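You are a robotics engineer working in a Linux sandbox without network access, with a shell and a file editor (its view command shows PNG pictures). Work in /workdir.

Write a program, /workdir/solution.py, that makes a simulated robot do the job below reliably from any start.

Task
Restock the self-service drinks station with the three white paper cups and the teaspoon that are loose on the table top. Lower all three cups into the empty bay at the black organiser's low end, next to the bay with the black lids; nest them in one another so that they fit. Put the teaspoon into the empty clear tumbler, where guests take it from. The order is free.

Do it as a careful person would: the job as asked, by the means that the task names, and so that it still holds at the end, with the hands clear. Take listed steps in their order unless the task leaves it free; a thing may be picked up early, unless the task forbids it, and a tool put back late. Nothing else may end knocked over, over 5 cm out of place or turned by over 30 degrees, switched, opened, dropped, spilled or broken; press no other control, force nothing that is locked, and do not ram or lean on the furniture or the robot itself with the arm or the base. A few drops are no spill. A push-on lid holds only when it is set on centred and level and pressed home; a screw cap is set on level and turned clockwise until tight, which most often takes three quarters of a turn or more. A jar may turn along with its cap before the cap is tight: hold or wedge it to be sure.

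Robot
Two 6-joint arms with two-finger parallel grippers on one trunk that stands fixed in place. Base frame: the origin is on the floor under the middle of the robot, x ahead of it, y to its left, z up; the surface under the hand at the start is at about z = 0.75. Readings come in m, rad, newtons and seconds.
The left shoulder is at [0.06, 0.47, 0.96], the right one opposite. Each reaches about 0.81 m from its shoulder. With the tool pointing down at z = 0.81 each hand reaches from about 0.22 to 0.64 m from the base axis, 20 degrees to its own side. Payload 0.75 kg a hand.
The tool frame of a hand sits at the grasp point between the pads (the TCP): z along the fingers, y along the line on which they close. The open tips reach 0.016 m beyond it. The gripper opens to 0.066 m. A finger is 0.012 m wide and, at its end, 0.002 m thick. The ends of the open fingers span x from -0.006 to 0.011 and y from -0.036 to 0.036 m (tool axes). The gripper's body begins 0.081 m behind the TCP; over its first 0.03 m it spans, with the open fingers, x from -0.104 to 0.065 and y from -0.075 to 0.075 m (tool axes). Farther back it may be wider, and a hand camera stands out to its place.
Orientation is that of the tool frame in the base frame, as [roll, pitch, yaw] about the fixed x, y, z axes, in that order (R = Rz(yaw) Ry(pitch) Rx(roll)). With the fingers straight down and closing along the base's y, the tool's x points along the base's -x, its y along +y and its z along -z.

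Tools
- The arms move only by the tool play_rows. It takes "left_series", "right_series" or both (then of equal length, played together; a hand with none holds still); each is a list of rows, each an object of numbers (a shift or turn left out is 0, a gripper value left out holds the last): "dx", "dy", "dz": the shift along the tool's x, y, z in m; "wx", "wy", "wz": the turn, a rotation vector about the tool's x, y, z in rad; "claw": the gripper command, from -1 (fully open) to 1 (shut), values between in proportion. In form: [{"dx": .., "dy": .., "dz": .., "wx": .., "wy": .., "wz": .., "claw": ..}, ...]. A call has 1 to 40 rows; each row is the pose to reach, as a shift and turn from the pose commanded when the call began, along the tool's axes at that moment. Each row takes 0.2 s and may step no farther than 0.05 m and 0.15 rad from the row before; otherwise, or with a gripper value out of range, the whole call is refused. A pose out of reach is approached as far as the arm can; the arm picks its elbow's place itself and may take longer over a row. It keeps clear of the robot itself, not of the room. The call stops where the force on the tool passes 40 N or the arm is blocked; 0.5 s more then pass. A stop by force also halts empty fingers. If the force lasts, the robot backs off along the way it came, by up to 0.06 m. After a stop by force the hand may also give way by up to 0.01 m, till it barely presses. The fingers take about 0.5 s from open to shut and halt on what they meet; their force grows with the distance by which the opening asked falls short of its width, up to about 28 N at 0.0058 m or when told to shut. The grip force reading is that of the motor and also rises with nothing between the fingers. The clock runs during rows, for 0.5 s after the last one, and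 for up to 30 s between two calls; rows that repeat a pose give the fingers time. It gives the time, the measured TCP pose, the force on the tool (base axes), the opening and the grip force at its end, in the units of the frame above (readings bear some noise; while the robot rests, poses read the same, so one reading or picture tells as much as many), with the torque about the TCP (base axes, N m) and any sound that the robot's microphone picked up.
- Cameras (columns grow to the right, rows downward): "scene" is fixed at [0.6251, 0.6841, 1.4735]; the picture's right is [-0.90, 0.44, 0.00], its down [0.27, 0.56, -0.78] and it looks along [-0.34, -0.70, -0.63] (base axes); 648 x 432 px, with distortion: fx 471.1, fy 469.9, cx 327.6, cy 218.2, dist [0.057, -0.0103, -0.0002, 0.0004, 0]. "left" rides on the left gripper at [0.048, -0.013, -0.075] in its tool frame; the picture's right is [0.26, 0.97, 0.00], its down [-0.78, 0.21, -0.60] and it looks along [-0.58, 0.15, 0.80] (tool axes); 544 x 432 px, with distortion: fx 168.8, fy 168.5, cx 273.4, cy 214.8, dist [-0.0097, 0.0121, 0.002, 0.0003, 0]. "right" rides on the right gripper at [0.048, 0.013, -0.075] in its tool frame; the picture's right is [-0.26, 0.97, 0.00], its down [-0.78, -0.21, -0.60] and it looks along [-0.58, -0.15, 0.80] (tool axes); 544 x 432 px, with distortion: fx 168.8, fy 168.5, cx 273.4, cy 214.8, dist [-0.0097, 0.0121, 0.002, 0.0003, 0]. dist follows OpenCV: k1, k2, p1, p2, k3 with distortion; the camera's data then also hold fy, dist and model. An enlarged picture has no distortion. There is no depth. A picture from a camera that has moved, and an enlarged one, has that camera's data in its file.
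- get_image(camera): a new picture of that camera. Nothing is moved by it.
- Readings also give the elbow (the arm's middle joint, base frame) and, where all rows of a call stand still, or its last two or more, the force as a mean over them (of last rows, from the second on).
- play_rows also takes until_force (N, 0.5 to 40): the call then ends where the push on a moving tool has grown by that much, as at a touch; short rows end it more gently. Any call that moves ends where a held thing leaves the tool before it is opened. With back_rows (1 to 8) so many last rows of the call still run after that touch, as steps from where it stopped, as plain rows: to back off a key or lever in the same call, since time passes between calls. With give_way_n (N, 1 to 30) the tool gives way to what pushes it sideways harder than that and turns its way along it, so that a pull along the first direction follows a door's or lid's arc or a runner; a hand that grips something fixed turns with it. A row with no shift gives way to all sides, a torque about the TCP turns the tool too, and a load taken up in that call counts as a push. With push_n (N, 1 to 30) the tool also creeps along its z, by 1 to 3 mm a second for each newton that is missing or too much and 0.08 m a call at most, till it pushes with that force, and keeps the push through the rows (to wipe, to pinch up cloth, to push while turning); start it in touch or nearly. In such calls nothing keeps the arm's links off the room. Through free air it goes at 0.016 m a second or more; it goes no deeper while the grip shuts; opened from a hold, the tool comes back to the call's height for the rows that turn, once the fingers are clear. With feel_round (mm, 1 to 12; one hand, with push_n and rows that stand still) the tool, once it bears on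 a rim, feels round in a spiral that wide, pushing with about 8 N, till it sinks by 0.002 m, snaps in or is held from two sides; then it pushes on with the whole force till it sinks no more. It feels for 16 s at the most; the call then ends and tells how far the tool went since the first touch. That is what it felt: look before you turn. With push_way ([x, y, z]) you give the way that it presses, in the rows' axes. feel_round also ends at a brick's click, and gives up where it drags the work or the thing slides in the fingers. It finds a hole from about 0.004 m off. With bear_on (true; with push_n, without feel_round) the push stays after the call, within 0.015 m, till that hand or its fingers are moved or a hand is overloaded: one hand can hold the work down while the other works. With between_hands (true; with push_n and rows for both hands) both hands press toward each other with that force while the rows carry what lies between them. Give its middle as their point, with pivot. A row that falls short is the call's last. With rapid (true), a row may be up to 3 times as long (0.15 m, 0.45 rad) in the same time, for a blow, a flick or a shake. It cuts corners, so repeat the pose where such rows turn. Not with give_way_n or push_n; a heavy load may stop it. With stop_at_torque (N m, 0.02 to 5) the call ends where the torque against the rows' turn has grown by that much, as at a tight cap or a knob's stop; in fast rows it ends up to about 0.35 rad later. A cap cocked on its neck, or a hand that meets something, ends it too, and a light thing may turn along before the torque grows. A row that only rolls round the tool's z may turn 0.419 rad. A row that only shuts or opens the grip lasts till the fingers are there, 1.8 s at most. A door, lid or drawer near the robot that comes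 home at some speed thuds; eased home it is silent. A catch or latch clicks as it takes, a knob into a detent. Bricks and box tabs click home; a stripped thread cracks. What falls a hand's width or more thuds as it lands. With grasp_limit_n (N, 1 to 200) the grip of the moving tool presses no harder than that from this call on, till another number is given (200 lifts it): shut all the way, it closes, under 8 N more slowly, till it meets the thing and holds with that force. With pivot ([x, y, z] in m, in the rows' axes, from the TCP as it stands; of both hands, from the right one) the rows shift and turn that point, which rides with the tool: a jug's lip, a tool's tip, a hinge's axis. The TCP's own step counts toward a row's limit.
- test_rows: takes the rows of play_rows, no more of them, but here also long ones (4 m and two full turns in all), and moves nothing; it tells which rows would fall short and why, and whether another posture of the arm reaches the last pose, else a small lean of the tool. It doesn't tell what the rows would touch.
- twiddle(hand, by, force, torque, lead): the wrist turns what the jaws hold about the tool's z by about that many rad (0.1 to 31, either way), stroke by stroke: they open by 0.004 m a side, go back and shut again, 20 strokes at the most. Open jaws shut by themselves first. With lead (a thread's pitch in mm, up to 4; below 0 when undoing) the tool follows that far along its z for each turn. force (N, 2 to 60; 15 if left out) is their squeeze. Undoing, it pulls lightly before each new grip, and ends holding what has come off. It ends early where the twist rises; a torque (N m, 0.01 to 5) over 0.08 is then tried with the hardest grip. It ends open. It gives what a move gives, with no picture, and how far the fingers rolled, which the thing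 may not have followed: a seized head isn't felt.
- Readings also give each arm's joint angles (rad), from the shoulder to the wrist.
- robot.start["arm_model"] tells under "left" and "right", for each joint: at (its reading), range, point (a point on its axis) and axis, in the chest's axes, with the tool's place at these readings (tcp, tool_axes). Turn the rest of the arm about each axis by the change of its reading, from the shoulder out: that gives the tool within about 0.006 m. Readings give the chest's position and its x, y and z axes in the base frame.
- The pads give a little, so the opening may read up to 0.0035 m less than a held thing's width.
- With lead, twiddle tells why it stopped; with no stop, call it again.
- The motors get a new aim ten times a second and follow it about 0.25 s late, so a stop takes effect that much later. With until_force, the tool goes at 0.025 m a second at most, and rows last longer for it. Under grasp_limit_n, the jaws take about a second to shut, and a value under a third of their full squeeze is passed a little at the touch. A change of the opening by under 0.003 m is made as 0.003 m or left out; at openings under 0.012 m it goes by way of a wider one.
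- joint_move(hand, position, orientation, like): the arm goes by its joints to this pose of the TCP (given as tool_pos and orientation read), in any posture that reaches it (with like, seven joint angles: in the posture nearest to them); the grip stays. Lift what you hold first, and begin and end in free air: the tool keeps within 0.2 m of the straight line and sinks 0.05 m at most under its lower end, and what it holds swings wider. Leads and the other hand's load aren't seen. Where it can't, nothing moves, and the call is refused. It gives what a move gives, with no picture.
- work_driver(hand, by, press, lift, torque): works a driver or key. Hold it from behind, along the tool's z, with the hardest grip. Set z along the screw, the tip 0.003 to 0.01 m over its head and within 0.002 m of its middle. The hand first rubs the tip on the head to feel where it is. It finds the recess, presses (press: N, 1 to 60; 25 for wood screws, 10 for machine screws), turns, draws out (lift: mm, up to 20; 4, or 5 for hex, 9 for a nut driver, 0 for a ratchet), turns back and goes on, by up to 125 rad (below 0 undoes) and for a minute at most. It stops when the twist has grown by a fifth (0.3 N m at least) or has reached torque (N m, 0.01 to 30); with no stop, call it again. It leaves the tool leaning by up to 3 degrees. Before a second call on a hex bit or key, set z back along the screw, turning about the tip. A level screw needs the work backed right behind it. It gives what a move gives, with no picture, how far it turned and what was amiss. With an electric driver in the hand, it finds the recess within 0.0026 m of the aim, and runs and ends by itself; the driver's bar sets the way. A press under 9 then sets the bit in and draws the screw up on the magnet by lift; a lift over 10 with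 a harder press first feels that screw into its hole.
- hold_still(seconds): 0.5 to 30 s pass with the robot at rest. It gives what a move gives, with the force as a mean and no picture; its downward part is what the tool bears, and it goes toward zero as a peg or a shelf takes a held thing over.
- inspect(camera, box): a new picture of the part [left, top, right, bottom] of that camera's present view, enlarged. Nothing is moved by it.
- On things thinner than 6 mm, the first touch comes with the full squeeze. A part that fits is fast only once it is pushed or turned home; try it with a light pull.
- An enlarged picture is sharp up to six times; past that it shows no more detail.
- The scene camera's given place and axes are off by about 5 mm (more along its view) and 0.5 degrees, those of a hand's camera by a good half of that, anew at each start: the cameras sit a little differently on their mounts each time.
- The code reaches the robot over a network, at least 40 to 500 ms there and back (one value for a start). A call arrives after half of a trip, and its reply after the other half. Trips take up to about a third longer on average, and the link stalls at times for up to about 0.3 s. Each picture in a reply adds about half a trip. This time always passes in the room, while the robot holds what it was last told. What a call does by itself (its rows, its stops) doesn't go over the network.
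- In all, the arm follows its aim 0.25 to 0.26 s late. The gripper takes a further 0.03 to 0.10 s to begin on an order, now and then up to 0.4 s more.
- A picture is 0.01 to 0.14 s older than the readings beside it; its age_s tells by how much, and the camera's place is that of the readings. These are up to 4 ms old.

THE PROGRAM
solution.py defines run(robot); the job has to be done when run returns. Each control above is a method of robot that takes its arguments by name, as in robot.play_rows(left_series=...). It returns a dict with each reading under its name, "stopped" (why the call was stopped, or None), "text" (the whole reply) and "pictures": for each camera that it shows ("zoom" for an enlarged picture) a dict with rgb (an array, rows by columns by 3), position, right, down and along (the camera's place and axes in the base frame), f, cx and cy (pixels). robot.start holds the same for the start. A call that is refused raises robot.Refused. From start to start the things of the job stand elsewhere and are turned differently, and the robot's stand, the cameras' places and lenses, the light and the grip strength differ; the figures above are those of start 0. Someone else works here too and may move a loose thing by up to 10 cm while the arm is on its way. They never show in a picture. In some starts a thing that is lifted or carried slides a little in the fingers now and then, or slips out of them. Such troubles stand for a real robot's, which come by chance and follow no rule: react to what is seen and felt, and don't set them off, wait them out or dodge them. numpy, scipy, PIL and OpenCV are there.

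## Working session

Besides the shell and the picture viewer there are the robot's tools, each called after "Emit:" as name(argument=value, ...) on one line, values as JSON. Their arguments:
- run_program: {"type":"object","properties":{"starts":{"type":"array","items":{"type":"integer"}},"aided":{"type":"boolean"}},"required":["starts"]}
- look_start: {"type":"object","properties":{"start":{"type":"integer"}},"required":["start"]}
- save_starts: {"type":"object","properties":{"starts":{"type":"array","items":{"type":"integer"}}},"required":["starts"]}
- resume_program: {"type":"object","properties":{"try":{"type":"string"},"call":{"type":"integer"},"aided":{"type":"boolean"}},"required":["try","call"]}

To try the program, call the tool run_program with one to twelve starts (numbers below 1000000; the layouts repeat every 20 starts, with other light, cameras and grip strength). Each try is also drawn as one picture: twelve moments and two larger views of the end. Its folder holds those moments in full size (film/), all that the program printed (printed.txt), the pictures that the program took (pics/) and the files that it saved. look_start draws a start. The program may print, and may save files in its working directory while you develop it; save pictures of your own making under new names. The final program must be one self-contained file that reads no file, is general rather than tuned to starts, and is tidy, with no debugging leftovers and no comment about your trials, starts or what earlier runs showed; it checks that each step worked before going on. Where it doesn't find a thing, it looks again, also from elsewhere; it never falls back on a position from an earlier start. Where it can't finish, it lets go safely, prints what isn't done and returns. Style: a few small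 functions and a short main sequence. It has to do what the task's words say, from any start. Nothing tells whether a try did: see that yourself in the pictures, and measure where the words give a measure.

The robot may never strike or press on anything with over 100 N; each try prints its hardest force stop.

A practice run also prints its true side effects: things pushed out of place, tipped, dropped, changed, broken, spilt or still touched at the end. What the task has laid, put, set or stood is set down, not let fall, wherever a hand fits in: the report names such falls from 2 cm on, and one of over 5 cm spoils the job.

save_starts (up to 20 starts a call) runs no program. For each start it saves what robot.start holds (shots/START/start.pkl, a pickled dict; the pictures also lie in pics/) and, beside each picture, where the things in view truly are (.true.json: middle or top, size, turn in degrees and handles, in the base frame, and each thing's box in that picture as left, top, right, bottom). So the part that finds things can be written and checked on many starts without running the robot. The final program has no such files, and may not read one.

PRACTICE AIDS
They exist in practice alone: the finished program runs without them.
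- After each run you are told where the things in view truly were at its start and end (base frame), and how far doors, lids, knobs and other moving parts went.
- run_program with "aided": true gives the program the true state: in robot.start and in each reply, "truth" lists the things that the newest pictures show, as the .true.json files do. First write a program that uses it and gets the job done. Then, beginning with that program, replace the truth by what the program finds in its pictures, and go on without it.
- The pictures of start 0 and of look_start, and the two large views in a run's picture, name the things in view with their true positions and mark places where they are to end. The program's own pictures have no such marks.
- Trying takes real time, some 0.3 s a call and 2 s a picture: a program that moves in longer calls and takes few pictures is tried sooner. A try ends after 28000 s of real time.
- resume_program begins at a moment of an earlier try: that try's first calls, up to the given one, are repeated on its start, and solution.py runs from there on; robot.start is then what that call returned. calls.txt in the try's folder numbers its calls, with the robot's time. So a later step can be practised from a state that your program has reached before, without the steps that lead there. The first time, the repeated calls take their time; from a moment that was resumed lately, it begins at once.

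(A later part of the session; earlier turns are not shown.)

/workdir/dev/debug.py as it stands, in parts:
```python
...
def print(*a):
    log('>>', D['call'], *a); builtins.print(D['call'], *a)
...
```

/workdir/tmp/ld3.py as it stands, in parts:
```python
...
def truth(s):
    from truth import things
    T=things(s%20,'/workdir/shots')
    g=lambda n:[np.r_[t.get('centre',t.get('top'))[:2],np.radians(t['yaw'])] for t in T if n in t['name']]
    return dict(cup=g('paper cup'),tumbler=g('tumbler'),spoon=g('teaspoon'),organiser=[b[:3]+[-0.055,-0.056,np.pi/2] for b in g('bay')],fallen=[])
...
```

```bash
cd /workdir && cat dev/d_plan.py
```

```text
# ---------------------------------------------------------------- what is on the table

class Layout:
    """The things on the table, as found in a set of pictures; None stands for one that was not found.
    The bay is the empty one's floor in the organiser's frame, if that is known already."""

    def __init__(self, views, bay):
        self.organiser = likeliest(find(views, organiser, [TABLE], turns=90, cell=0.004, count=3), 0.33)
        self.tumbler = likeliest(find(views, tumbler_rim, [TABLE + TUMBLER_HEIGHT], lift=0.001), 0.55)
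        self.bay = self.empty_bay(views) if bay is None and self.organiser is not None else bay
        self.floor = None if self.organiser is None or self.bay is None else apply(self.organiser, self.bay)
        self.stack, self.cups = None, []
        self.add_cups(likely(find(views, cup_rim, TABLE + CUP_HEIGHT + NEST_STEP * np.arange(3), lift=0.003), 0.6))
        if len(self.cups) + self.stacked() < 3:
            fallen = likely(find(views, fallen_cup, [TABLE], turns=48, cell=0.004), 0.5)
            self.add_cups(frame @ CUP_ON_SIDE for frame in fallen)
        self.spoon = self.find_spoon(views)
        self.spoon_placed = self.spoon is not None and self.spoon[2, 3] > TABLE + 0.03

    def empty_bay(self, views):
        guesses = [self.organiser @ pose(place=bay + LIDS_HEIGHT * UP) for bay in BAYS]
        lids = [score for score, _ in rated(views, lid_top, guesses, [0.004, 0.004, 0.003, 0, 0, 0])]
        return BAYS[np.argmin(lids)] if np.ptp(lids) > 0.25 else None

    def find_spoon(self, views):
        found = find(views, spoon, [TABLE], turns=90, count=12)
        if self.tumbler is not None:
            guesses = [Spoon.leaning(self.tumbler, turn, 0.63, 0) for turn in TURNS[::2]]
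            found += rated(views, spoon, guesses, [0.003, 0.003, 0.002, 0.1, 0.04, 0.12])
        return likeliest(found, 0.6)

    def add_cups(self, frames):
        for frame in frames:
            if any(apart(frame[:3, 3], other[:3, 3]) < 0.04 for other in self.all_cups()):
                continue
            if self.floor is not None and apart(frame[:3, 3], self.floor) < 0.045 and frame[2, 2] > 0.9:
                self.stack = frame
            else:
                self.cups.append(frame)

    def all_cups(self):
        return self.cups + ([] if self.stack is None else [self.stack])

    def stacked(self):
        return 0 if self.stack is None else 1 + round((self.stack[2, 3] - self.floor[2] - CUP_HEIGHT) / NEST_STEP)

    def complete(self):
        found = all(thing is not None for thing in (self.floor, self.tumbler, self.spoon))
        return found and len(self.cups) + self.stacked() == 3

    def undone(self):
        """What is left of the job, in words."""
        cups = [f"only {self.stacked()} of the cups seen in the bay"] if self.stacked() < 3 else []
        return cups + ([] if self.spoon_placed else ["the teaspoon not seen in the tumbler"])

    def blocks(self, leave_out=None):
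        """Upright solids round the things and the robot's stand: frame of the top, half sizes, corner radius."""
        blocks = [(pose(place=[0, 0, 0.832]), [0.183, 1], 0)]
        if self.organiser is not None:
            blocks += [(self.organiser @ pose(place=[x, 0, top]), [0.289 - x, 0.127], 0)
                       for x, top in ((0.1445, 0.075), (0.17, 0.10), (0.195, 0.135))]
        if self.tumbler is not None:
            blocks.append((self.tumbler, [0, 0], TUMBLER_RIM + 0.002))
        for frame in (frame for frame in self.all_cups() if frame is not leave_out):
            for depth, radius in ((0, CUP_RIM), (0.5, 0.037), (1, CUP_BASE)):
                middle = apply(frame, -depth * CUP_HEIGHT * UP)
                blocks.append((pose(place=middle + radius * np.hypot(*frame[:2, 2]) * UP), [0, 0], radius + 0.002))
        return blocks


def apart(point, other):
    return np.linalg.norm(point[:2] - other[:2])


def clearance(points, blocks):
    """The least distance from the points to the blocks."""
    gaps = []
    for frame, half, radius in blocks:
        local = apply(inverse(frame), points)
        beside = np.linalg.norm(np.maximum(np.abs(local[:, :2]) - half, 0), axis=1) - radius
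        gaps.append(np.maximum(beside, local[:, 2]).min())
    return min(gaps)


# ---------------------------------------------------------------- how things are held and where they go
#
# Grips are poses of the tool in a thing's frame; targets are poses that a thing may end in. Each comes with
# a cost. A spread tells fit() how far off a thing may be, and least is the support that counts as seen.

TURNS = np.arange(24) * np.pi / 12


class Cup:
    name, shape, opening, least = "cup", staticmethod(cup), 0.028, 0.7
    body = np.r_[circle(CUP_RIM), circle(0.037, height=-CUP_HEIGHT / 2), circle(CUP_BASE, height=-CUP_HEIGHT)]
    spread, spread_held = [0.004, 0.004, 0.002, 0.015, 0.015, 0], [0.003, 0.003, 0.003, 0.05, 0.05, 0]

    @staticmethod
    def grips():
        """Pinches of the wall at the rim."""
        for lean, side, turn in product((0.44, 0.7, 0.95), (1, -1), TURNS):
            axes = tool_down(turn, 0, -side * 0.1) @ rot([0, -lean, 0])
            wall = 0.0427 * heading(turn - side * np.pi / 2) - 0.007 * UP
            yield pose(axes, wall - axes @ [0.003, 0, 0.008]), 0.5 * (lean - 0.44) + 0.15 * (side < 0)

    @staticmethod
    def approach(frame):
        return 0.035 * frame[:3, 2]

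    @staticmethod
    def resting(point):
        return [(pose(rot(UP * turn), point + CUP_HEIGHT * UP), 0) for turn in TURNS]


class Spoon:
    name, shape, opening, least = "teaspoon", staticmethod(spoon), 0.02, 0.65
    body = spoon(UP)[::4, :3]
    spread, spread_held = [0.004, 0.004, 0, 0, 0, 0.06], [0.003, 0.002, 0.002, 0.08, 0.08, 0.04]

    @staticmethod
    def grips():
        """Pinches of the handle with the fingertips just clear of the table, by choice with the camera on the
        side of the bowl."""
        for side, lean, tip in product((1, -1), (0.6, 0.45, 0.3, 0.15, 0, -0.15), (0, -0.2, 0.2)):
            axes = tool_down(np.pi * (side > 0), 0, tip) @ rot([0, side * lean, 0])
            place = [-0.019, 0, 0.001 + 0.005 * abs(lean) + 0.01 * abs(tip)]
            cost = 0.25 * abs(lean - 0.35) + 0.8 * abs(tip) + 0.15 * (side < 0)
            yield pose(axes, place - axes @ [0.0037, 0, 0.016]), cost

    @staticmethod
    def approach(frame):
        return 0.03 * UP

    @staticmethod
    def resting(point):
        return [(pose(rot(UP * turn), point), 0) for turn in TURNS]

    @staticmethod
    def leaning(tumbler, turn, tilt, roll):
        """The pose in which the spoon stands on its bowl, across the middle of the tumbler."""
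        axes, depth = rot(UP * turn) @ rot([0, np.pi / 2 - tilt, 0]) @ rot([roll, 0, 0]), TUMBLER_DEPTH - 0.005
        return pose(axes, tumbler[:3, 3] + depth * (np.tan(tilt) / 2 * heading(turn) - UP) - axes @ SPOON_TIP)


class EmptyBay:
    name, shape, spread, least, rise = "organiser", staticmethod(organiser), [0.003, 0.003, 0, 0, 0, 0.01], 0.33, 0.115

    def __init__(self, layout):
        self.frame, self.bay = layout.organiser, layout.bay

    def targets(self):
        return Cup.resting(apply(self.frame, self.bay) + 0.002 * UP)


class Stack:
    name, shape, spread, least, rise = "stack", staticmethod(cup_rim), [0.004, 0.004, 0.002, 0.02, 0.02, 0], 0.6, 0.128

    def __init__(self, layout):
        self.frame = layout.stack

    def targets(self):
        return Cup.resting(self.frame[:3, 3] + (NEST_STEP + 0.006 - CUP_HEIGHT) * UP)


class Tumbler:
    name, shape, spread, least, rise = "tumbler", staticmethod(tumbler_rim), [0.004, 0.004, 0.001, 0, 0, 0], 0.45, 0.095

    def __init__(self, layout):
        self.frame = layout.tumbler

    def targets(self):
        return [(Spoon.leaning(self.frame, turn, tilt, roll), 0.5 * (0.52 - tilt) + 0.3 * abs(roll))
                for tilt, roll, turn in product((0.52, 0.36, 0.2), (0, -0.35, 0.35), TURNS)]


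class Stopover:
    """A free spot in front of the robot, by choice one from which a hand easily takes the thing on to its place."""
    name, frame, rise = "table", None, 0.05

    def __init__(self, hands, kind, place, blocks, keep_off=()):
        onward = [(best_release(hand, grip, place, blocks)[0] - cost, hand, grip)
                  for hand in hands for grip, cost in kind.grips()]
        onward = sorted(onward, key=lambda option: -option[0])[:5]
        points = [np.array([x, y, TABLE + 0.002]) for x, y in product((0.30, 0.36, 0.42), np.arange(-0.12, 0.3, 0.06))]
        frames = [frame for point in points if clearance(point[None] - UP, [*blocks, *keep_off]) > 0.085
                  for frame, _ in kind.resting(point)]
        scores = [max(min(score, ease(hand, frame @ grip, kind.approach(frame), GRIPPER, blocks))
                      for score, hand, grip in onward) for frame in frames]
        self.options = [(frame, min(MOST_EASE - score, 2)) for frame, score in zip(frames, scores)]

    def targets(self):
        return self.options


# ---------------------------------------------------------------- choosing grips and ways

def box(x, y, z):
    """Points that fill a box."""
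    axes = [np.linspace(low, high, 2 + int((high - low) / 0.03)) for low, high in (x, y, z)]
    return np.stack(np.meshgrid(*axes), axis=-1).reshape(-1, 3)


PALM = np.r_[box((-0.025, 0.022), (-0.035, 0.035), (-0.08, -0.03)), box((0.03, 0.065), (-0.03, 0.03), (-0.09, -0.06)),
             box((-0.022, 0.025), (-0.075, 0.075), (-0.11, -0.08)), box((-0.12, -0.06), (-0.03, 0.03), (-0.135, -0.085)),
             box((-0.035, 0.035), (-0.035, 0.035), (-0.24, -0.11))]
GRIPPER = np.r_[PALM, box((-0.002, 0.009), (-0.017, 0.017), (0.0, 0.016))]
MOST_EASE = 0.5


def ease(hand, tool, approach, points, blocks):
    """How comfortably the hand takes a pose from the approach offset, the points keeping clear of the blocks."""
    poses = (tool, shifted(tool, approach))
    if any(min(clearance(apply(each, points), blocks), apply(each, PALM)[:, 2].min() - TABLE) < 0.008 for each in poses):
        return -np.inf
    postures = [hand.posture(each) for each in poses]
    if any(angles is None or hand.freedom(angles) < 0.08 for angles in postures) or np.ptp(postures, axis=0).max() > 1:
        return -np.inf
    return min(MOST_EASE, *map(hand.freedom, postures)) - 0.03 * abs(postures[0][5]) - 0.05 * abs(postures[0][3])


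def best_release(hand, grip, place, blocks, near=None):
    """The easiest pose of the tool that puts a held thing in its place, after its ease; near is a pose to keep to."""
    detour = lambda tool: 0 if near is None else np.linalg.norm(difference(near, tool) * [20, 20, 20, 2, 2, 2])
    options = [(cost + detour(target @ grip), target @ grip) for target, cost in place.targets()]
    best = -np.inf, None
    for cost, tool in sorted(options, key=lambda option: option[0]):
        if MOST_EASE - cost > best[0]:
            score = ease(hand, tool, place.rise * UP, PALM, blocks) - cost
            best = (score, tool) if score > best[0] else best
    return best


def best_grip(hands, kind, frame, place, blocks):
    """The hand and grip with which a thing is both taken and put in its place most easily, if any."""
    options = [(ease(hand, frame @ grip, kind.approach(frame), GRIPPER, blocks) - cost, cost, hand, grip)
               for hand in hands for grip, cost in kind.grips()]
    best = -np.inf, None, None
    for score, cost, hand, grip in sorted(options, key=lambda option: -option[0]):
        if score > best[0] + 0.02:
            score = min(score, best_release(hand, grip, place, blocks)[0] + 0.1 - cost)
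            best = (score, hand, grip) if score > best[0] else best
    return best[1:]


def is_clear(hand, path, points, blocks, margin):
    swept = np.concatenate([apply(hand.tool(angles), points) for angles in path])
    return min(clearance(swept, blocks), swept[:, 2].min() - TABLE) > margin


def way_up(hand, angles, points, height, blocks):
    """Postures from the given one up until all points pass that height, drawing in if the reach needs it."""
    tool, ways = hand.tool(angles), []
    rise = max(height - apply(tool, points)[:, 2].min(), 0)
    for pull in (0, 0.04, 0.08, 0.12):
        path = hand.line(shifted(tool, rise * UP - pull * heading(hand.radial(tool[:3, 3]))), angles)
        if path and (pull == 0 or is_clear(hand, path, points, blocks, 0.008)):
            ways.append(path)
    return max(ways, key=lambda path: min(hand.freedom(path[-1]), 0.15), default=None)


def route(hand, goal, points, blocks):
    """A way to a pose: the postures up and across above everything, and those down."""
    ceiling, goal = max(TABLE + CUP_HEIGHT, *(frame[2, 3] for frame, _, _ in blocks)), hand.posture(goal)
    everything = [(pose(place=ceiling * UP), [1, 1], 0)]
    for spare in (0.025, 0.05, 0.09) if goal is not None else ():
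        up, down = (way_up(hand, angles, points, ceiling + spare, blocks) for angles in (hand.angles, goal))
        if up and down and is_clear(hand, across := hand.sweep(down[-1], up[-1]), points, everything, 0.02):
            return up + across, down[-2::-1] + [goal]
    raise Trouble(f"the {hand.name} arm finds no free way")
```

```bash
cd /workdir && cat dev/e_job.py dev/debug.py
```

```text
# ---------------------------------------------------------------- the job

class Transfer:
    """One hand taking one thing from its frame to a place."""

    def __init__(self, scene, hands, blocks, kind, frame, place):
        self.scene, self.hands, self.blocks, self.kind, self.frame, self.place = scene, hands, blocks, kind, frame, place
        self.hand, self.grip = best_grip(hands, kind, frame, place, blocks)

    def sight(self, shape, guesses, spread, least):
        """The exact pose of a thing near one of the guesses, from new close pictures; None if it is not there."""
        outline = np.concatenate([apply(guess, shape(apply(inverse(guess), self.scene.given[:3, 3]))[:, :3])
                                  for guess in guesses])
        around = np.concatenate([outline + 0.01 * way for way in np.r_[np.eye(3), -np.eye(3)]])
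        views = self.hand.look_at(around) + self.scene.look_at(around)
        frames = [fit(views, shape, guess, spread) for guess in guesses]
        doubts = [0.25 * np.linalg.norm(difference(guesses[0], guess)[3:]) for guess in guesses]
        return likeliest([(support(views, shape, frame)[:2] @ [1, 0.5] - doubt, frame)
                          for frame, doubt in zip(frames, doubts)], least)

    def confirm(self, thing, frame):
        """The exact pose of a thing that ought to stand at the frame."""
        frame = self.sight(thing.shape, [frame], thing.spread, thing.least)
        if frame is None:
            raise Trouble(f"the {thing.name} is no longer where it was")
        return frame

    def check_grip(self, must_see=True):
        """Measures how the thing sits in the fingers, in which it may have swung or slid."""
        tool = self.hand.tool()
        guesses = [tool @ pose(rot([0, swing, 0])) @ inverse(self.grip) for swing in (0, -0.17, 0.17, -0.34, 0.34)]
        frame = self.sight(self.kind.shape, guesses, self.kind.spread_held, 0.55) if self.hand.holds() else None
        if frame is not None:
            self.grip = inverse(frame) @ tool
        elif must_see:
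            raise Trouble(f"the {self.kind.name} is not seen in the {self.hand.name} hand")

    def pick_up(self):
        hand, approach = self.hand, self.kind.approach(self.frame)
        for leg in route(hand, shifted(self.frame @ self.grip, approach), GRIPPER, self.blocks):
            hand.follow(leg, self.kind.opening)
            self.frame = self.confirm(self.kind, self.frame)
        goal = self.frame @ self.grip
        hand.move(shifted(goal, 0.75 * approach), step=0.004)
        try:
            hand.settle(goal, approach)
            hand.grip(0)
            hand.move(shifted(hand.tool(), 0.015 * UP), step=0.005)
            self.check_grip()
        except Trouble:
            if hand.holds():
                hand.move(goal, step=0.004)
            self.release(approach)
            raise

    def aim_at(self, place, near=None):
        """The pose of the tool at which the thing is to be let go."""
        tool = best_release(self.hand, self.grip, place, self.blocks, near)[1]
        if tool is None:
            raise Trouble(f"the {self.hand.name} hand cannot bring the {self.kind.name} to the {place.name}")
        return tool

    def load(self):
        return np.r_[GRIPPER, apply(inverse(self.grip), self.kind.body)]

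    def set_down(self, place):
        hand, goal = self.hand, self.aim_at(place)
        hand.follow(sum(route(hand, shifted(goal, place.rise * UP), self.load(), self.blocks), []))
        if place.frame is not None:
            place.frame = self.confirm(place, place.frame)
        for heights in ((place.rise - 0.008, 0.035), (0.027,)):
            self.check_grip(must_see=place.frame is not None)
            goal = self.aim_at(place, near=goal)
            for height in heights:
                hand.move(shifted(goal, height * UP), step=0.006)
        try:
            hand.settle(goal, 0.03 * UP)
        except Trouble:
            if np.linalg.norm(difference(hand.tool(), goal)[:3]) > 0.01:
                raise
        self.release(0.04 * UP)

    def release(self, away):
        self.hand.grip(0.022)
        self.hand.move(shifted(self.hand.tool(), away), step=0.007)

    def put_aside(self):
        """Sets the thing on the table, away from where its place may have been moved to; failing that, lowers
        it as far as there is room."""
        hand = self.hand
        if self.place.frame is not None:
            keep_off = [(self.place.frame, [0, 0], 0.14)]
            self.place = Stopover(self.hands, self.kind, self.place, self.blocks, keep_off)
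            self.blocks = self.blocks + keep_off
        if any(not hand.holds() or worked(self.set_down, self.place) for _ in range(3)):
            return
        while (path := hand.line(shifted(hand.tool(), -0.01 * UP))) and is_clear(hand, path, self.load(), self.blocks, 0):
            hand.follow(path)
        self.release(0.04 * UP)

    def rise(self):
        path = way_up(self.hand, self.hand.angles, GRIPPER, TABLE + 0.24, self.blocks)
        if path is None:
            raise Trouble(f"the {self.hand.name} arm finds no way up")
        self.hand.follow(path)

    def carry_out(self):
        """Ends with the hand empty and parked, however the steps went."""
        worked(self.pick_up)
        for _ in range(2):
            if self.hand.holds():
                worked(self.set_down, self.place)
        if self.hand.holds():
            worked(self.put_aside)
        if not any(worked(self.rise) for _ in range(3)):
            raise Trouble(f"the {self.hand.name} arm is stuck")
        self.hand.park()


def worked(step, *arguments):
    try:
        step(*arguments)
        return True
    except Trouble as trouble:
        print(trouble)
        return False


def survey(scene, hands, bay):
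    """Finds the things on the table; while any is missing it adds pictures from other places."""
    views = scene.tiles()
    for poses in SURVEYS:
        for hand in hands:
            views += hand.pictures_from([pose(tool_down(0, lean), [x, hand.side * y, z]) for x, y, z, lean in poses])
        layout = Layout(views, bay)
        if layout.complete():
            break
    return layout


def errands(layout):
    """What is to be moved, as kind, frame and place: cups nearest the bay first, then the spoon."""
    if layout.floor is not None:
        for frame in sorted(layout.cups, key=lambda frame: apart(frame[:3, 3], layout.floor)):
            yield Cup, frame, (EmptyBay if layout.stack is None else Stack)(layout)
    if layout.spoon is not None and layout.tumbler is not None and not layout.spoon_placed:
        yield Spoon, layout.spoon, Tumbler(layout)


def next_transfer(scene, hands, layout):
    """A thing straight to its place or, where no one hand can do that, to a stopover."""
    for direct, (kind, frame, place) in product((True, False), errands(layout)):
        blocks = layout.blocks(leave_out=frame)
        transfer = Transfer(scene, hands, blocks, kind, frame, place if direct else Stopover(hands, kind, place, blocks))
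        if transfer.hand is not None:
            return transfer
    return None


def run(robot):
    scene, hands, layout = SceneCamera(robot), [Hand(robot, "left"), Hand(robot, "right")], None
    try:
        calibrate(scene, hands)
        layout = survey(scene, hands, None)
        for _ in range(MOST_TRANSFERS):
            transfer = next_transfer(scene, hands, layout) if layout.undone() else None
            if transfer is None:
                break
            transfer.carry_out()
            layout = survey(scene, hands, layout.bay)
    except (Trouble, robot.Refused) as trouble:
        print("Gave up:", trouble)
    undone = ["nothing moved"] if layout is None else layout.undone()
    print("Not done: " + "; ".join(undone) if undone else "Done.")


import pickle, time, traceback, builtins
np.set_printoptions(suppress=True, precision=3, linewidth=200)
def log(*a):
    with open('log.txt', 'a') as f: builtins.print(*a, file=f)
def print(*a):
    log('>>', D['call'], *a); builtins.print(D['call'], *a)
_init = View.__init__
def _view_init(self, picture, locate):
    _init(self, picture, locate); self.picture = picture
View.__init__ = _view_init
def _dump(v): return dict(jpg=cv2.imencode('.jpg', v.picture['rgb'], [1, 97])[1], f=v.picture['f'], cx=v.picture['cx'], cy=v.picture['cy'], cam=v.locate())
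D = dict(n=0, call=0, t=0, truth={}, last=None, views=[], fmax=0, widths=[])
class Proxy:
    def __init__(self, robot): self.r = robot; self.start = robot.start; self.Refused = robot.Refused
    def __getattr__(self, name):
        def call(**kw):
            reply = getattr(self.r, name)(**kw)
            D['call'] += 1; D['t'] = reply.get('t', D['t']); D['last'] = reply
            for h in ('left', 'right'):
                if h + '_series' in kw:
                    f = np.linalg.norm(reply[h + '_ft_force'])
                    if f > 34: log('      force', D['call'], h, round(f), reply[h + '_joint angles'])
                    if reply[h + '_width'] < 0.012: D['widths'].append(reply[h + '_width'])
            if reply.get('stopped'): log('   STOP', D['call'], reply['stopped'], '|', reply['text'][:300].replace('\n', ' '))
            elif 'ound' in reply['text'] or 'thud' in reply['text']: log('   SOUND', D['call'], [l for l in reply['text'].split('\n') if 'ound' in l or 'thud' in l][:2])
            T = [t for t in reply.get('truth', []) if t['name'] in ('paper cup', 'teaspoon', 'tumbler') or 'bay' in t['name']]
            for t in T:
                p = np.array(t.get('centre', t.get('top')))
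                old = D['truth'].setdefault(t['name'], [])
                if not any(np.linalg.norm(p - o) < 0.003 for o in old):
                    old.append(p); log('      truth', D['call'], name, t['name'], p, 'tilt', t.get('tilt'), 'yaw', t.get('yaw'), t.get('foot_top_z'))
            return reply
        return call
def _save(tag, views, **more):
    D['n'] += 1
    pickle.dump(dict(views=[_dump(v) for v in views], **more), open(f'{D["n"]:03d}_{tag}.pkl', 'wb'))
    return D['n']
_likely = likely
def likely(found, least):
    D.setdefault('scores', []).append(np.round(sorted([s for s, _ in found], reverse=True)[:2], 2)); return _likely(found, least)
_layout = Layout.__init__
def _layout_init(self, views, *a):
    D['scores'] = []; t0 = time.process_time(); _layout(self, views, *a)
    f = lambda x: None if x is None else x[:3, 3]
    log(f'[{_save("survey", views)}] call {D["call"]} t {D["t"]:.0f} cpu {time.process_time() - t0:.0f} cups', *[np.r_[c[:3, 3], c[2, 2]] for c in self.cups], 'stack', f(self.stack), 'bay', self.floor, 'tumbler', f(self.tumbler), 'spoon', f(self.spoon), 'scores', *D['scores'], '' if self.complete() else 'INCOMPLETE')
Layout.__init__ = _layout_init
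_look = Camera.look_at
def _look2(self, points, least=1.0):
    views = _look(self, points, least); D['views'] = D['views'][-30:] + views; return views
Camera.look_at = _look2
_sight = Transfer.sight
def _sight2(self, shape, guesses, spread, least):
    name = [k for k, v in globals().items() if v is shape][0]; D['views'] = []; D['scores'] = []
    new = _sight(self, shape, guesses, spread, least); frame = guesses[0]
    n = _save(name, D['views'], frame=frame, new=frame if new is None else new, tool=self.hand.tool(), spread=spread)
    log(f'  [{n}] call {D["call"]} {name}', *(['NOT SEEN'] if new is None else ['d', np.round(difference(frame, new) * 1000).astype(int), 'at', new[:3, 3]]), 'score', D['scores'][-1], 'w', self.hand.width)
    return new
Transfer.sight = _sight2
_next = next_transfer
def next_transfer(*a):
    t0 = time.process_time(); T = _next(*a)
    if T: log('  plan', T.kind.name, T.place.name, T.hand.name, 'q', T.hand.posture(T.frame @ T.grip), 'tool z', T.grip[:3, 2], 'cpu', round(time.process_time() - t0))
    return T
_settle = Hand.settle
def _settle2(self, goal, approach):
    _settle(self, goal, approach); log('  settled', np.round(difference(goal, self.tool()) * 1000, 1))
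Hand.settle = _settle2
_grip = Hand.grip
def _grip2(self, width):
    _grip(self, width); log('  grip', width, 'call', D['call'], 'w', self.width, 'tool', self.tool()[:3, 3], 'q', self.angles, 'F', D['last'][self.name + '_ft_force'], 'widths', D['widths']); D['widths'] = []
Hand.grip = _grip2
_calibrate = calibrate
def calibrate(scene, hands):
    _calibrate(scene, hands); log('cal', scene.error, *[np.r_[h.error[:6], h.finger_offset] for h in hands])
    pickle.dump([scene.error] + [(h.error, h.finger_offset) for h in hands], open('cal.pk', 'wb'))
_run = run
def run(robot):
    try: _run(Proxy(robot))
    except Exception: print(traceback.format_exc())
```

```bash
cd /workdir && cat tmp/ed.py tmp/p2.py tmp/ld2.py tmp/ld3.py tmp/v1.py; ls tmp runs shots | head -150
```

```text
def edit(p,*pairs):
    p='/workdir/dev/'+p; s=open(p).read()
    for a,b in pairs:
        assert s.count(a)==1,(p,a,s.count(a)); s=s.replace(a,b)
    open(p,'w').write(s)
def between(p,a,b):
    s=open('/workdir/dev/'+p).read(); i=s.index(a); return s[i:s.index(b,i) if b else None]
from ld3 import *
class R: start=pickle.load(open('/workdir/shots/0/start.pkl','rb'))
H=[Hand(R,'left'),Hand(R,'right')]
def layout(s):
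    T=truth(s); L=Layout.__new__(Layout)
    o=T['organiser'][0]; L.organiser=pose(place=[*o[:2],.75]); L.bay=BAYS[0]; L.floor=apply(L.organiser,L.bay); L.tumbler=pose(place=[*T['tumbler'][0][:2],.841]); L.cups=[pose(place=[*c[:2],.879]) for c in T['cup']]; L.stack=None
    L.spoon=pose(rot(UP*T['spoon'][0][2]),[*T['spoon'][0][:2],.75]); L.spoon_placed=False
    return L
def sim(L,tag,verbose=True):
    for k in range(8):
        if not L.undone(): return True
        t0=time.time(); X=next_transfer(None,H,L); t1=time.time()-t0
        if X is None: print(tag,'no plan',round(t1)); return False
        h,g,f=X.hand,X.grip,X.frame
        try:
            h.angles=h.parking(); r0=route(h,shifted(f@g,X.kind.approach(f)),GRIPPER,X.blocks)
            q=h.angles=h.posture(shifted(f@g,0.015*UP))
            sc,t=best_release(h,g,X.place,X.blocks)
            r=route(h,shifted(t@np.eye(4),X.place.rise*UP),X.load(),X.blocks)
            h.angles=h.posture(shifted(t,.04*UP)); up=way_up(h,h.angles,GRIPPER,TABLE+.24,X.blocks)
            e=t@inverse(g)
            if verbose or X.place.frame is None or up is None: print(tag,X.kind.name,X.place.name,h.name,g[:3,2],g[0,0].round(1),q,h.posture(t),round(sc,2),'tilt',np.arccos(-e[2,0]).round(2),'minelbow',min(a[2] for a in sum(r,[])+sum(r0,[])).round(2),'NOUP' if up is None else '',round(t1,1),flush=True)
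        except Trouble as e: print(tag,X.kind.name,e); return False
        if X.kind is Cup:
            L.cups=[c for c in L.cups if c is not f]
            if X.place.frame is None: L.cups.append(pose(place=[*e[:2,3],.879]))
            else: L.stack=pose(place=L.floor+(.129+.016*L.stacked())*UP)
        else: L.spoon=e; L.spoon_placed=X.place.frame is not None
if __name__=='__main__':
    for s in map(int,sys.argv[1:]):
        L=layout(s)
        if s>2: L.cups=[]; L.stack=pose(place=L.floor+.161*UP)
        sim(L,s)
import sys,pickle,os
src=''.join(open('/workdir/dev/'+f).read() for f in sorted(os.listdir('/workdir/dev')) if f[1]=='_' and f.endswith('.py'))
exec(compile(src,'all','exec'))
np.set_printoptions(suppress=True,precision=2,linewidth=180)
def mk(d):
    return View(dict(rgb=d['rgb'],f=d['focus'][0],fy=d['focus'][1],cx=d['centre'][0],cy=d['centre'][1],dist=d['dist']),lambda c=d['cam']:c)
def draw(v,polys,k=1,gamma=0.6,col=(0,255,0),dots=False,im=None):
    if im is None: im=cv2.resize((255*(v.rgb[...,::-1]/255)**gamma).astype(np.uint8),None,fx=k,fy=k,interpolation=cv2.INTER_CUBIC)
    for P in polys:
        uv=(v.project(np.array(P,float))+0.5)*k-0.5
        if dots:
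            for u in uv:
                if abs(u).max()<9000: cv2.circle(im,tuple(np.round(u*16).astype(int)),16,col,-1,cv2.LINE_AA,4)
        elif np.abs(uv).max()<9000: cv2.polylines(im,[np.round(uv*16).astype(np.int32)],False,col,1,cv2.LINE_AA,4)
    return im
def mont(ims,n,name='/workdir/tmp/a.png'):
    h=max(i.shape[0] for i in ims); w=max(i.shape[1] for i in ims)
    ims=[cv2.copyMakeBorder(i,0,h-i.shape[0],0,w-i.shape[1],0) for i in ims]
    while len(ims)%n: ims.append(ims[0]*0)
    cv2.imwrite(name,np.vstack([np.hstack(ims[i:i+n]) for i in range(0,len(ims),n)]))
def boxlines(lo,hi):
    L=[]
    for ax in range(3):
        o=[i for i in range(3) if i!=ax]
        for a in (lo,hi):
            for b in (lo,hi):
                p=np.zeros(3);q=np.zeros(3);p[ax]=lo[ax];q[ax]=hi[ax];p[o[0]]=q[o[0]]=a[o[0]];p[o[1]]=q[o[1]]=b[o[1]];L.append([p,q])
    return np.array(L)
from ld2 import *
import time
def mk(d):
    rgb=cv2.imdecode(d['jpg'],1)
    v=View(dict(rgb=rgb,f=d['f'],cx=d['cx'],cy=d['cy']),lambda c=d['cam']:c); v.rgb=rgb; return v
def load(path): return [mk(d) for d in pickle.load(open(path,'rb'))]
def truth(s):
    from truth import things
    T=things(s%20,'/workdir/shots')
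    g=lambda n:[np.r_[t.get('centre',t.get('top'))[:2],np.radians(t['yaw'])] for t in T if n in t['name']]
    return dict(cup=g('paper cup'),tumbler=g('tumbler'),spoon=g('teaspoon'),organiser=[b[:3]+[-0.055,-0.056,np.pi/2] for b in g('bay')],fallen=[])
def show(v,shape,frame,k=1,im=None,col=(0,255,0),gamma=.6):
    return draw(v,[carried(frame,shape(apply(inverse(frame),v.eye)))[:,:3]],dots=True,k=k,im=im,col=col,gamma=gamma)
from ld3 import *
def L(path):
    d=pickle.load(open(path,'rb')); d['views']=[mk(x) for x in d['views']]; return d
import glob
def G(run,n): return L(glob.glob(f'/workdir/runs/{run}/{n:03d}_*.pkl')[0])
if __name__=='__main__':
    ims=[]
    for a in sys.argv[1:]:
        r,s,n=a.split(':'); run=f'{int(r):03d}_start{s}'; d=G(run,int(n))
        name=os.path.basename(glob.glob(f'/workdir/runs/{run}/{int(n):03d}_*.pkl')[0])[4:-4]
        for v in d['views']:
            ims.append(show(v,globals()[name],d['new']) if 'new' in d else draw(v,[]))
    ims=[cv2.resize(i,None,fx=380/i.shape[0],fy=380/i.shape[0],interpolation=cv2.INTER_AREA) for i in ims]
    mont(ims,4 if len(ims)>4 else 2)
runs:
002_start0
003_start0
003_start5
004_start1
004_start3
005_start0
006_start0
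006_start11
006_start12
006_start14
006_start15
006_start18
006_start19
006_start2
006_start4
006_start6
006_start7
006_start9
007_start0
007_start1
007_start10
007_start11
007_start2
007_start3
007_start4
007_start5
007_start6
007_start7
007_start8
007_start9
008_start0
008_start10
008_start7
009_start1
009_start10
009_start12
009_start13
009_start14
009_start15
009_start16
009_start17
009_start2
009_start5
009_start7
009_start8
010_start14

shots:
0
1
10
11
12
13
14
15
16
17
18
19
2
3
4
5
6
7
8
9

tmp:
a.png
c1.py
c2.py
c3.py
c4.py
c5.py
cal0.pkl
cal5.pkl
dev_v1
dev_v2
e1.py
e10.py
e11.py
e2.py
e3.py
e4.py
e5.py
e6.py
e7.py
e8.py
e9.py
ed.py
f1.py
f2.py
f3.py
f4.py
f5.py
f6.py
g1.py
g2.py
geo.py
l1.py
ld.py
ld2.py
ld3.py
m0.png
m1.png
m2.png
m3.png
o0
o5
oldfit.py
ortho0.png
ortho5.png
p1.py
p2.py
p3.py
pairs0.pkl
pairs1.pkl
pairs10.pkl
pairs11.pkl
pairs2.pkl
pairs3.pkl
pairs4.pkl
pairs5.pkl
pairs6.pkl
pairs7.pkl
pairs8.pkl
pairs9.pkl
q1.py
r2.py
reg0.pkl
reg5.pkl
rep.py
s1.py
s2.py
s3.py
s4.py
s5.py
s6.py
s7.py
t1.py
t2.py
truth.py
u1.py
u2.py
u3.py
u4.py
u5.py
```

View /workdir/start0/pics/000_scene.png

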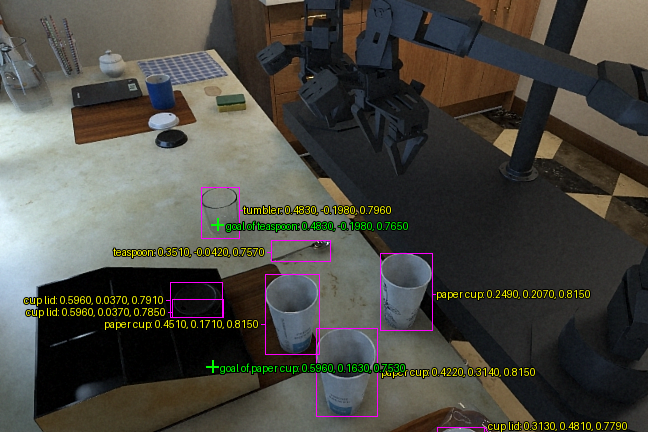

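```bash
cd /workdir/runs && grep -h "NOT SEEN" 00[6-9]_*/log.txt | cut -c1-110; echo; python - <<'E'
import glob,re,collections
import numpy as np
S=collections.defaultdict(list)
for f in glob.glob('009_*/log.txt')+glob.glob('008_*/log.txt'):
    for l in open(f):
        m=re.match(r'\s+\[\d+\] call \d+ (\w+) d .* score \[([\d. ]+)\] w ([\d.]+)',l)
        if m: S[m[1],float(m[3])<0.012].append(float(m[2].split()[0]))
for k,v in S.items(): print(k,len(v),np.sort(v)[:8],np.median(v))
E
grep -h "scores" 009_*/log.txt | sed 's/.*scores//' | head -70
```

```text
  [9] call 135 cup NOT SEEN score [0.16] w 0.028
  [30] call 352 spoon NOT SEEN score [0.34] w 0.0202
  [24] call 271 spoon NOT SEEN score [0.33] w 0.0197

('cup', False) 74 [1.01 1.11 1.11 1.12 1.13 1.13 1.14 1.14] 1.3050000000000002
('cup', True) 111 [0.83 0.84 0.85 0.88 0.91 0.91 0.95 0.95] 1.21
('organiser', True) 12 [0.5  0.51 0.59 0.6  0.64 0.64 0.69 0.76] 0.665
('cup_rim', True) 24 [0.73 0.77 0.81 0.81 0.83 0.88 0.92 0.94] 0.97
('spoon', False) 28 [0.72 0.86 0.86 0.98 1.03 1.06 1.07 1.12] 1.21
('spoon', True) 35 [0.67 0.69 0.86 0.86 0.9  0.91 0.92 0.93] 1.05
('tumbler_rim', True) 9 [0.96 1.01 1.04 1.06 1.07 1.09 1.1  1.1 ] 1.07
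 [0.53 0.2 ] [0.98 0.2 ] [0.99 0.97] [0.83 0.42] 
 [0.55 0.19] [0.97 0.26] [1.   0.93] [0.84 0.38] 
 [0.54 0.22] [0.98 0.25] [1.   0.91] [0.77 0.51] 
 [0.54 0.19] [0.97 0.3 ] [0.88 0.68] [0.81 0.5 ] 
 [0.5  0.24] [0.99 0.25] [0.87 0.55] [0.48 0.34] INCOMPLETE
 [0.65 0.23] [1.   0.37] [0.91 0.65] [0.46 0.45] INCOMPLETE
 [0.67 0.3 ] [1.   0.38] [0.94 0.69] [0.51 0.46] INCOMPLETE
 [0.62 0.27] [0.91 0.32] [1. 1.] [0.82 0.42] 
 [0.63 0.26] [0.88 0.33] [1. 1.] [0.87 0.45] 
 [0.6  0.24] [0.83 0.35] [0.97 0.92] [0.84 0.47] 
 [0.63 0.26] [0.89 0.33] [0.92 0.43] [0.84 0.47] 
 [0.57 0.26] [0.86 0.34] [0.87 0.52] [0.61 0.59] 
 [0.45 0.18] [0.98 0.36] [0.96 0.95] [0.81 0.49] 
 [0.46 0.24] [0.98 0.37] [0.92 0.92] [0.76 0.48] 
 [0.43 0.26] [0.97 0.28] [0.94 0.94] [0.8  0.53] 
 [0.43 0.21] [0.97 0.25] [0.88 0.77] [0.79 0.47] 
 [0.43 0.23] [0.93 0.38] [0.91 0.57] [0.87 0.74] 
 [0.4  0.31] [0.97 0.23] [0.96 0.88] [0.72 0.42] 
 [0.41 0.23] [0.97 0.21] [0.97 0.93] [0.72 0.38] 
 [0.36 0.22] [0.97 0.3 ] [0.9  0.89] [0.75 0.42] 
 [0.41 0.21] [0.97 0.3 ] [0.96 0.81] [0.8  0.39] 
 [0.39 0.21] [0.93 0.23] [0.92 0.6 ] [0.7  0.58] 
 [0.49 0.24] [0.99 0.36] [1. 1.] [0.74 0.4 ] 
 [0.51 0.26] [0.99 0.32] [1.   0.96] [0.75 0.44] 
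 [0.5  0.25] [0.97 0.34] [1. 1.] [0.75 0.41] 
 [0.49 0.24] [1.   0.37] [0.85 0.67] [0.84 0.45] 
 [0.69 0.29] [0.91 0.25] [0.94 0.94] [0.88 0.41] 
 [0.7  0.24] [0.91 0.23] [0.96 0.96] [0.87 0.38] 
 [0.68 0.23] [0.92 0.2 ] [0.94 0.93] [0.87 0.45] 
 [0.69 0.27] [0.92 0.22] [0.91 0.78] [0.86 0.43] 
 [0.7  0.29] [0.92 0.34] [0.94 0.93] [0.85 0.45] 
 [0.7  0.26] [0.91 0.32] [0.96 0.95] [0.81 0.42] 
 [0.68 0.26] [0.93 0.31] [0.93 0.81] [0.7  0.39] 
 [0.7  0.25] [0.88 0.28] [0.92 0.58] [0.85 0.83] 
 [0.54 0.22] [0.81 0.28] [1.   0.97] [0.68 0.51] 
 [0.48 0.22] [0.77 0.26] [1. 1.] [0.68 0.49] 
 [0.45 0.23] [0.78 0.26] [0.94 0.94] [0.66 0.55] 
 [0.49 0.21] [0.77 0.38] [0.91 0.91] [0.65 0.58] 
 [0.49 0.21] [0.77 0.34] [0.91 0.91] [0.68 0.56] 
 [0.44 0.23] [0.77 0.42] [0.93 0.9 ] [0.75 0.61] 
 [0.49 0.21] [0.76 0.4 ] [0.92 0.9 ] [0.73 0.66] 
 [0.43 0.28] [0.9  0.26] [0.96 0.93] [0.78 0.45] 
 [0.43 0.26] [0.9  0.32] [0.95 0.94] [0.79 0.46] 
 [0.39 0.26] [0.93 0.28] [0.99 0.91] [0.83 0.45] 
 [0.39 0.23] [0.91 0.24] [0.94 0.72] [0.84 0.43] 
 [0.41 0.27] [0.94 0.25] [0.99 0.75] [0.72 0.45] 
 [0.38 0.24] [0.88 0.29] [0.97 0.75] [0.81 0.58] 
 [0.52 0.25] [0.97 0.28] [0.94 0.94] [0.68 0.45] 
 [0.51 0.25] [0.96 0.27] [0.94 0.86] [0.7  0.45] 
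 [0.51 0.27] [0.98 0.31] [0.87 0.83] [0.69 0.46] 
 [0.5  0.29] [0.98 0.33] [0.84 0.57] [0.67 0.46] 
 [0.43 0.29] [0.91 0.33] [0.99 0.98] [0.8  0.55] 
 [0.44 0.26] [0.91 0.31] [0.99 0.95] [0.81 0.52] 
 [0.45 0.24] [0.9  0.37] [0.99 0.9 ] [0.81 0.52] 
 [0.44 0.26] [0.89 0.36] [0.91 0.54] [0.77 0.52] 
 [0.44 0.27] [0.88 0.38] [0.95 0.63] [0.79 0.74] 
 [0.37 0.24] [0.94 0.3 ] [1.   0.94] [0.62 0.52] 
 [0.38 0.21] [0.95 0.27] [1.   0.99] [0.72 0.54] 
 [0.35 0.19] [0.93 0.28] [0.99 0.99] [0.65 0.54] 
 [0.36 0.22] [0.93 0.38] [0.89 0.89] [0.71 0.55] 
 [0.36 0.2 ] [0.89 0.32] [0.82 0.49] [0.85 0.79] 
 [0.66 0.21] [0.84 0.28] [0.92 0.87] [0.75 0.54] 
 [0.62 0.2 ] [0.87 0.21] [0.86 0.86] [0.75 0.58] 
 [0.64 0.21] [0.84 0.35] [0.89 0.86] [0.71 0.52] 
 [0.6 0.2] [0.85 0.32] [0.87 0.59] [0.71 0.55] 
 [0.62 0.21] [0.82 0.31] [0.88 0.59] [0.69 0.48] 
 [0.61 0.2 ] [0.79 0.33] [0.9 0.4] [0.59 0.58] INCOMPLETE
 [0.66 0.3 ] [0.94 0.4 ] [0.91 0.49] [0.7  0.67] 
```

```bash
cd /workdir && python - <<'E'
import sys; sys.path.insert(0,'tmp')
from ld3 import *
for s in range(20):
    T=truth(s); print(s,'spoon',T['spoon'][0],'tumbler',T['tumbler'][0][:2],'org',T['organiser'][0][:2],'cups',*[c[:2] for c in T['cup']])
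E
cat runs/009_start1/printed.txt; tail -25 runs/009_start1/log.txt | cut -c1-220
```

```text
0 spoon [ 0.35 -0.04  3.07] tumbler [ 0.48 -0.2 ] org [0.54 0.11] cups [0.45 0.17] [0.42 0.31] [0.25 0.21]
1 spoon [ 0.27 -0.05  0.82] tumbler [ 0.59 -0.12] org [0.54 0.16] cups [0.44 0.18] [0.35 0.36] [0.29 0.23]
2 spoon [ 0.24 -0.01 -0.84] tumbler [ 0.5 -0.2] org [0.54 0.16] cups [0.39 0.23] [0.42 0.37] [0.25 0.25]
3 spoon [ 0.28 -0.12 -2.18] tumbler [ 0.6  -0.14] org [0.54 0.11] cups [0.39 0.13] [0.41 0.28] [0.26 0.26]
4 spoon [0.44 0.04 0.72] tumbler [ 0.55 -0.24] org [0.54 0.11] cups [0.47 0.15] [0.42 0.28] [0.25 0.2 ]
5 spoon [ 0.36 -0.04  1.99] tumbler [ 0.58 -0.1 ] org [0.54 0.11] cups [0.42 0.14] [0.41 0.29] [0.27 0.21]
6 spoon [ 0.41  0.07 -1.87] tumbler [ 0.47 -0.13] org [0.54 0.16] cups [0.45 0.22] [0.4  0.34] [0.26 0.25]
7 spoon [ 0.3   0.14 -2.98] tumbler [ 0.56 -0.05] org [0.54 0.16] cups [0.46 0.2 ] [0.42 0.33] [0.29 0.23]
8 spoon [0.25 0.02 0.66] tumbler [ 0.59 -0.07] org [0.54 0.16] cups [0.47 0.21] [0.42 0.35] [0.25 0.27]
9 spoon [ 0.28 -0.13 -1.97] tumbler [ 0.6  -0.15] org [0.54 0.11] cups [0.44 0.17] [0.42 0.31] [0.28 0.21]
10 spoon [ 0.36 -0.15 -0.35] tumbler [ 0.6  -0.15] org [0.54 0.11] cups [0.44 0.17] [0.37 0.29] [0.24 0.21]
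11 spoon [ 0.39 -0.1  -3.07] tumbler [ 0.52 -0.19] org [0.54 0.11] cups [0.45 0.12] [0.4  0.27] [0.26 0.22]
12 spoon [0.24 0.06 1.38] tumbler [ 0.55 -0.21] org [0.54 0.11] cups [0.44 0.16] [0.4  0.32] [0.23 0.27]
13 spoon [ 0.31 -0.1  -2.5 ] tumbler [ 0.5  -0.15] org [0.54 0.16] cups [0.45 0.17] [0.42 0.33] [0.26 0.25]
14 spoon [ 0.23  0.02 -1.22] tumbler [ 0.55 -0.22] org [0.54 0.11] cups [0.41 0.13] [0.34 0.31] [0.28 0.16]
15 spoon [ 0.45  0.02 -2.6 ] tumbler [ 0.47 -0.15] org [0.54 0.16] cups [0.46 0.2 ] [0.41 0.36] [0.28 0.31]
16 spoon [ 0.34 -0.11 -2.3 ] tumbler [ 0.6  -0.09] org [0.54 0.11] cups [0.44 0.15] [0.4 0.3] [0.28 0.29]
17 spoon [ 0.32 -0.03 -2.98] tumbler [ 0.51 -0.1 ] org [0.54 0.16] cups [0.45 0.2 ] [0.4  0.35] [0.29 0.29]
18 spoon [ 0.41  0.01 -0.26] tumbler [ 0.47 -0.25] org [0.54 0.11] cups [0.42 0.13] [0.41 0.28] [0.25 0.27]
19 spoon [ 0.29  0.02 -1.54] tumbler [ 0.61 -0.14] org [0.54 0.11] cups [0.41 0.14] [0.42 0.3 ] [0.27 0.2 ]
280 the right arm stopped: stopped in row 19 (right hand): the held thing left the tool; the commanded pose is now the measured one
363 Not done: the teaspoon not seen in the tumbler
  [20] call 221 cup d [ 0 -1 -1 -1  1  0] at [0.594 0.216 1.05 ] score [1.2  1.16] w 0.0015
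      truth 222 play_rows paper cup [0.596 0.214 0.978] tilt 0 yaw -155.0 [0.913, 1.043]
      truth 223 play_rows paper cup [0.596 0.215 0.888] tilt 1 yaw -155.0 [0.822, 0.953]
  [21] call 225 cup d [1 0 0 1 5 0] at [0.596 0.218 0.952] score [1.09 1.04] w 0.0015
      truth 226 play_rows paper cup [0.597 0.215 0.881] tilt 0 yaw -155.0 [0.816, 0.946]
      truth 228 play_rows paper cup [0.597 0.212 0.859] tilt 2 yaw -158.0 [0.793, 0.926]
  settled [-0.2 -0.6  0.2 -1.8 -2.  -0.7]
      truth 229 play_rows paper cup [0.596 0.213 0.85 ] tilt 0 yaw -158.0 [0.785, 0.915]
  grip 0.022 call 229 w 0.022 tool [0.557 0.195 0.923] q [ 0.446  0.517  1.355  0.225  0.851 -0.77 ] F [6.8, -3.9, 2.6] widths [0.0015, 0.0015, 0.0015, 0.0015, 0.0015, 0.0015, 0.0015, 0.001]
[22] call 264 t 843 cpu 38 cups stack [0.596 0.215 0.913] bay [0.594 0.216 0.753] tumbler [ 0.592 -0.119  0.84 ] spoon [ 0.266 -0.048  0.75 ] scores [0.54 0.19] [0.97 0.3 ] [0.88 0.68] [0.81 0.5 ] 
  plan teaspoon table right q [1.121 0.727 1.486 0.017 1.057 0.298] tool z [-0.149  0.    -0.989] cpu 61
  [23] call 269 spoon d [0 0 0 0 0 6] at [ 0.267 -0.048  0.75 ] score [1.28] w 0.0202
  [24] call 272 spoon d [ 0  0  0  0  0 -3] at [ 0.266 -0.048  0.75 ] score [1.12] w 0.0202
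  settled [-1.3 -1.3 -0.3 -5.1  5.1  2. ]
  grip 0 call 276 w 0.0062 tool [ 0.256 -0.058  0.767] q [1.122 0.728 1.486 0.016 1.062 0.292] F [-6.4, -12.1, 3.7] widths [0.0062]
      truth 277 play_rows teaspoon [ 0.267 -0.053  0.763] tilt 2 yaw 47.0 [0.754, 0.771]
  [25] call 279 spoon d [   2    0   -1  -87 -106   -7] at [ 0.266 -0.052  0.754] score [1.06 1.05] w 0.0062
   STOP 280 stopped in row 19 (right hand): the held thing left the tool; the commanded pose is now the measured one | t: 914.9 left_tool_pos: [0.2157, 0.6874, 1.127] left_orientation: [-3.117, -0.019, -2.216] left_ft_fo
      truth 280 play_rows teaspoon [ 0.149 -0.212  0.078] tilt 152 yaw 113.0 [0.041, 0.116]
>> 280 the right arm stopped: stopped in row 19 (right hand): the held thing left the tool; the commanded pose is now the measured one
      truth 281 play_rows teaspoon [ 0.157 -0.235  0.027] tilt 152 yaw 107.0 [-0.012, 0.067]
[26] call 314 t 1024 cpu 39 cups stack [0.596 0.215 0.913] bay [0.594 0.216 0.753] tumbler [ 0.592 -0.119  0.84 ] spoon None scores [0.5  0.24] [0.99 0.25] [0.87 0.55] [0.48 0.34] INCOMPLETE
[27] call 337 t 1134 cpu 55 cups stack [0.596 0.215 0.913] bay [0.594 0.216 0.753] tumbler [ 0.592 -0.12   0.84 ] spoon None scores [0.65 0.23] [1.   0.37] [0.91 0.65] [0.46 0.45] INCOMPLETE
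[28] call 363 t 1258 cpu 79 cups stack [0.596 0.215 0.913] bay [0.594 0.216 0.753] tumbler [ 0.592 -0.119  0.841] spoon None scores [0.67 0.3 ] [1.   0.38] [0.94 0.69] [0.51 0.46] INCOMPLETE
>> 363 Not done: the teaspoon not seen in the tumbler
```

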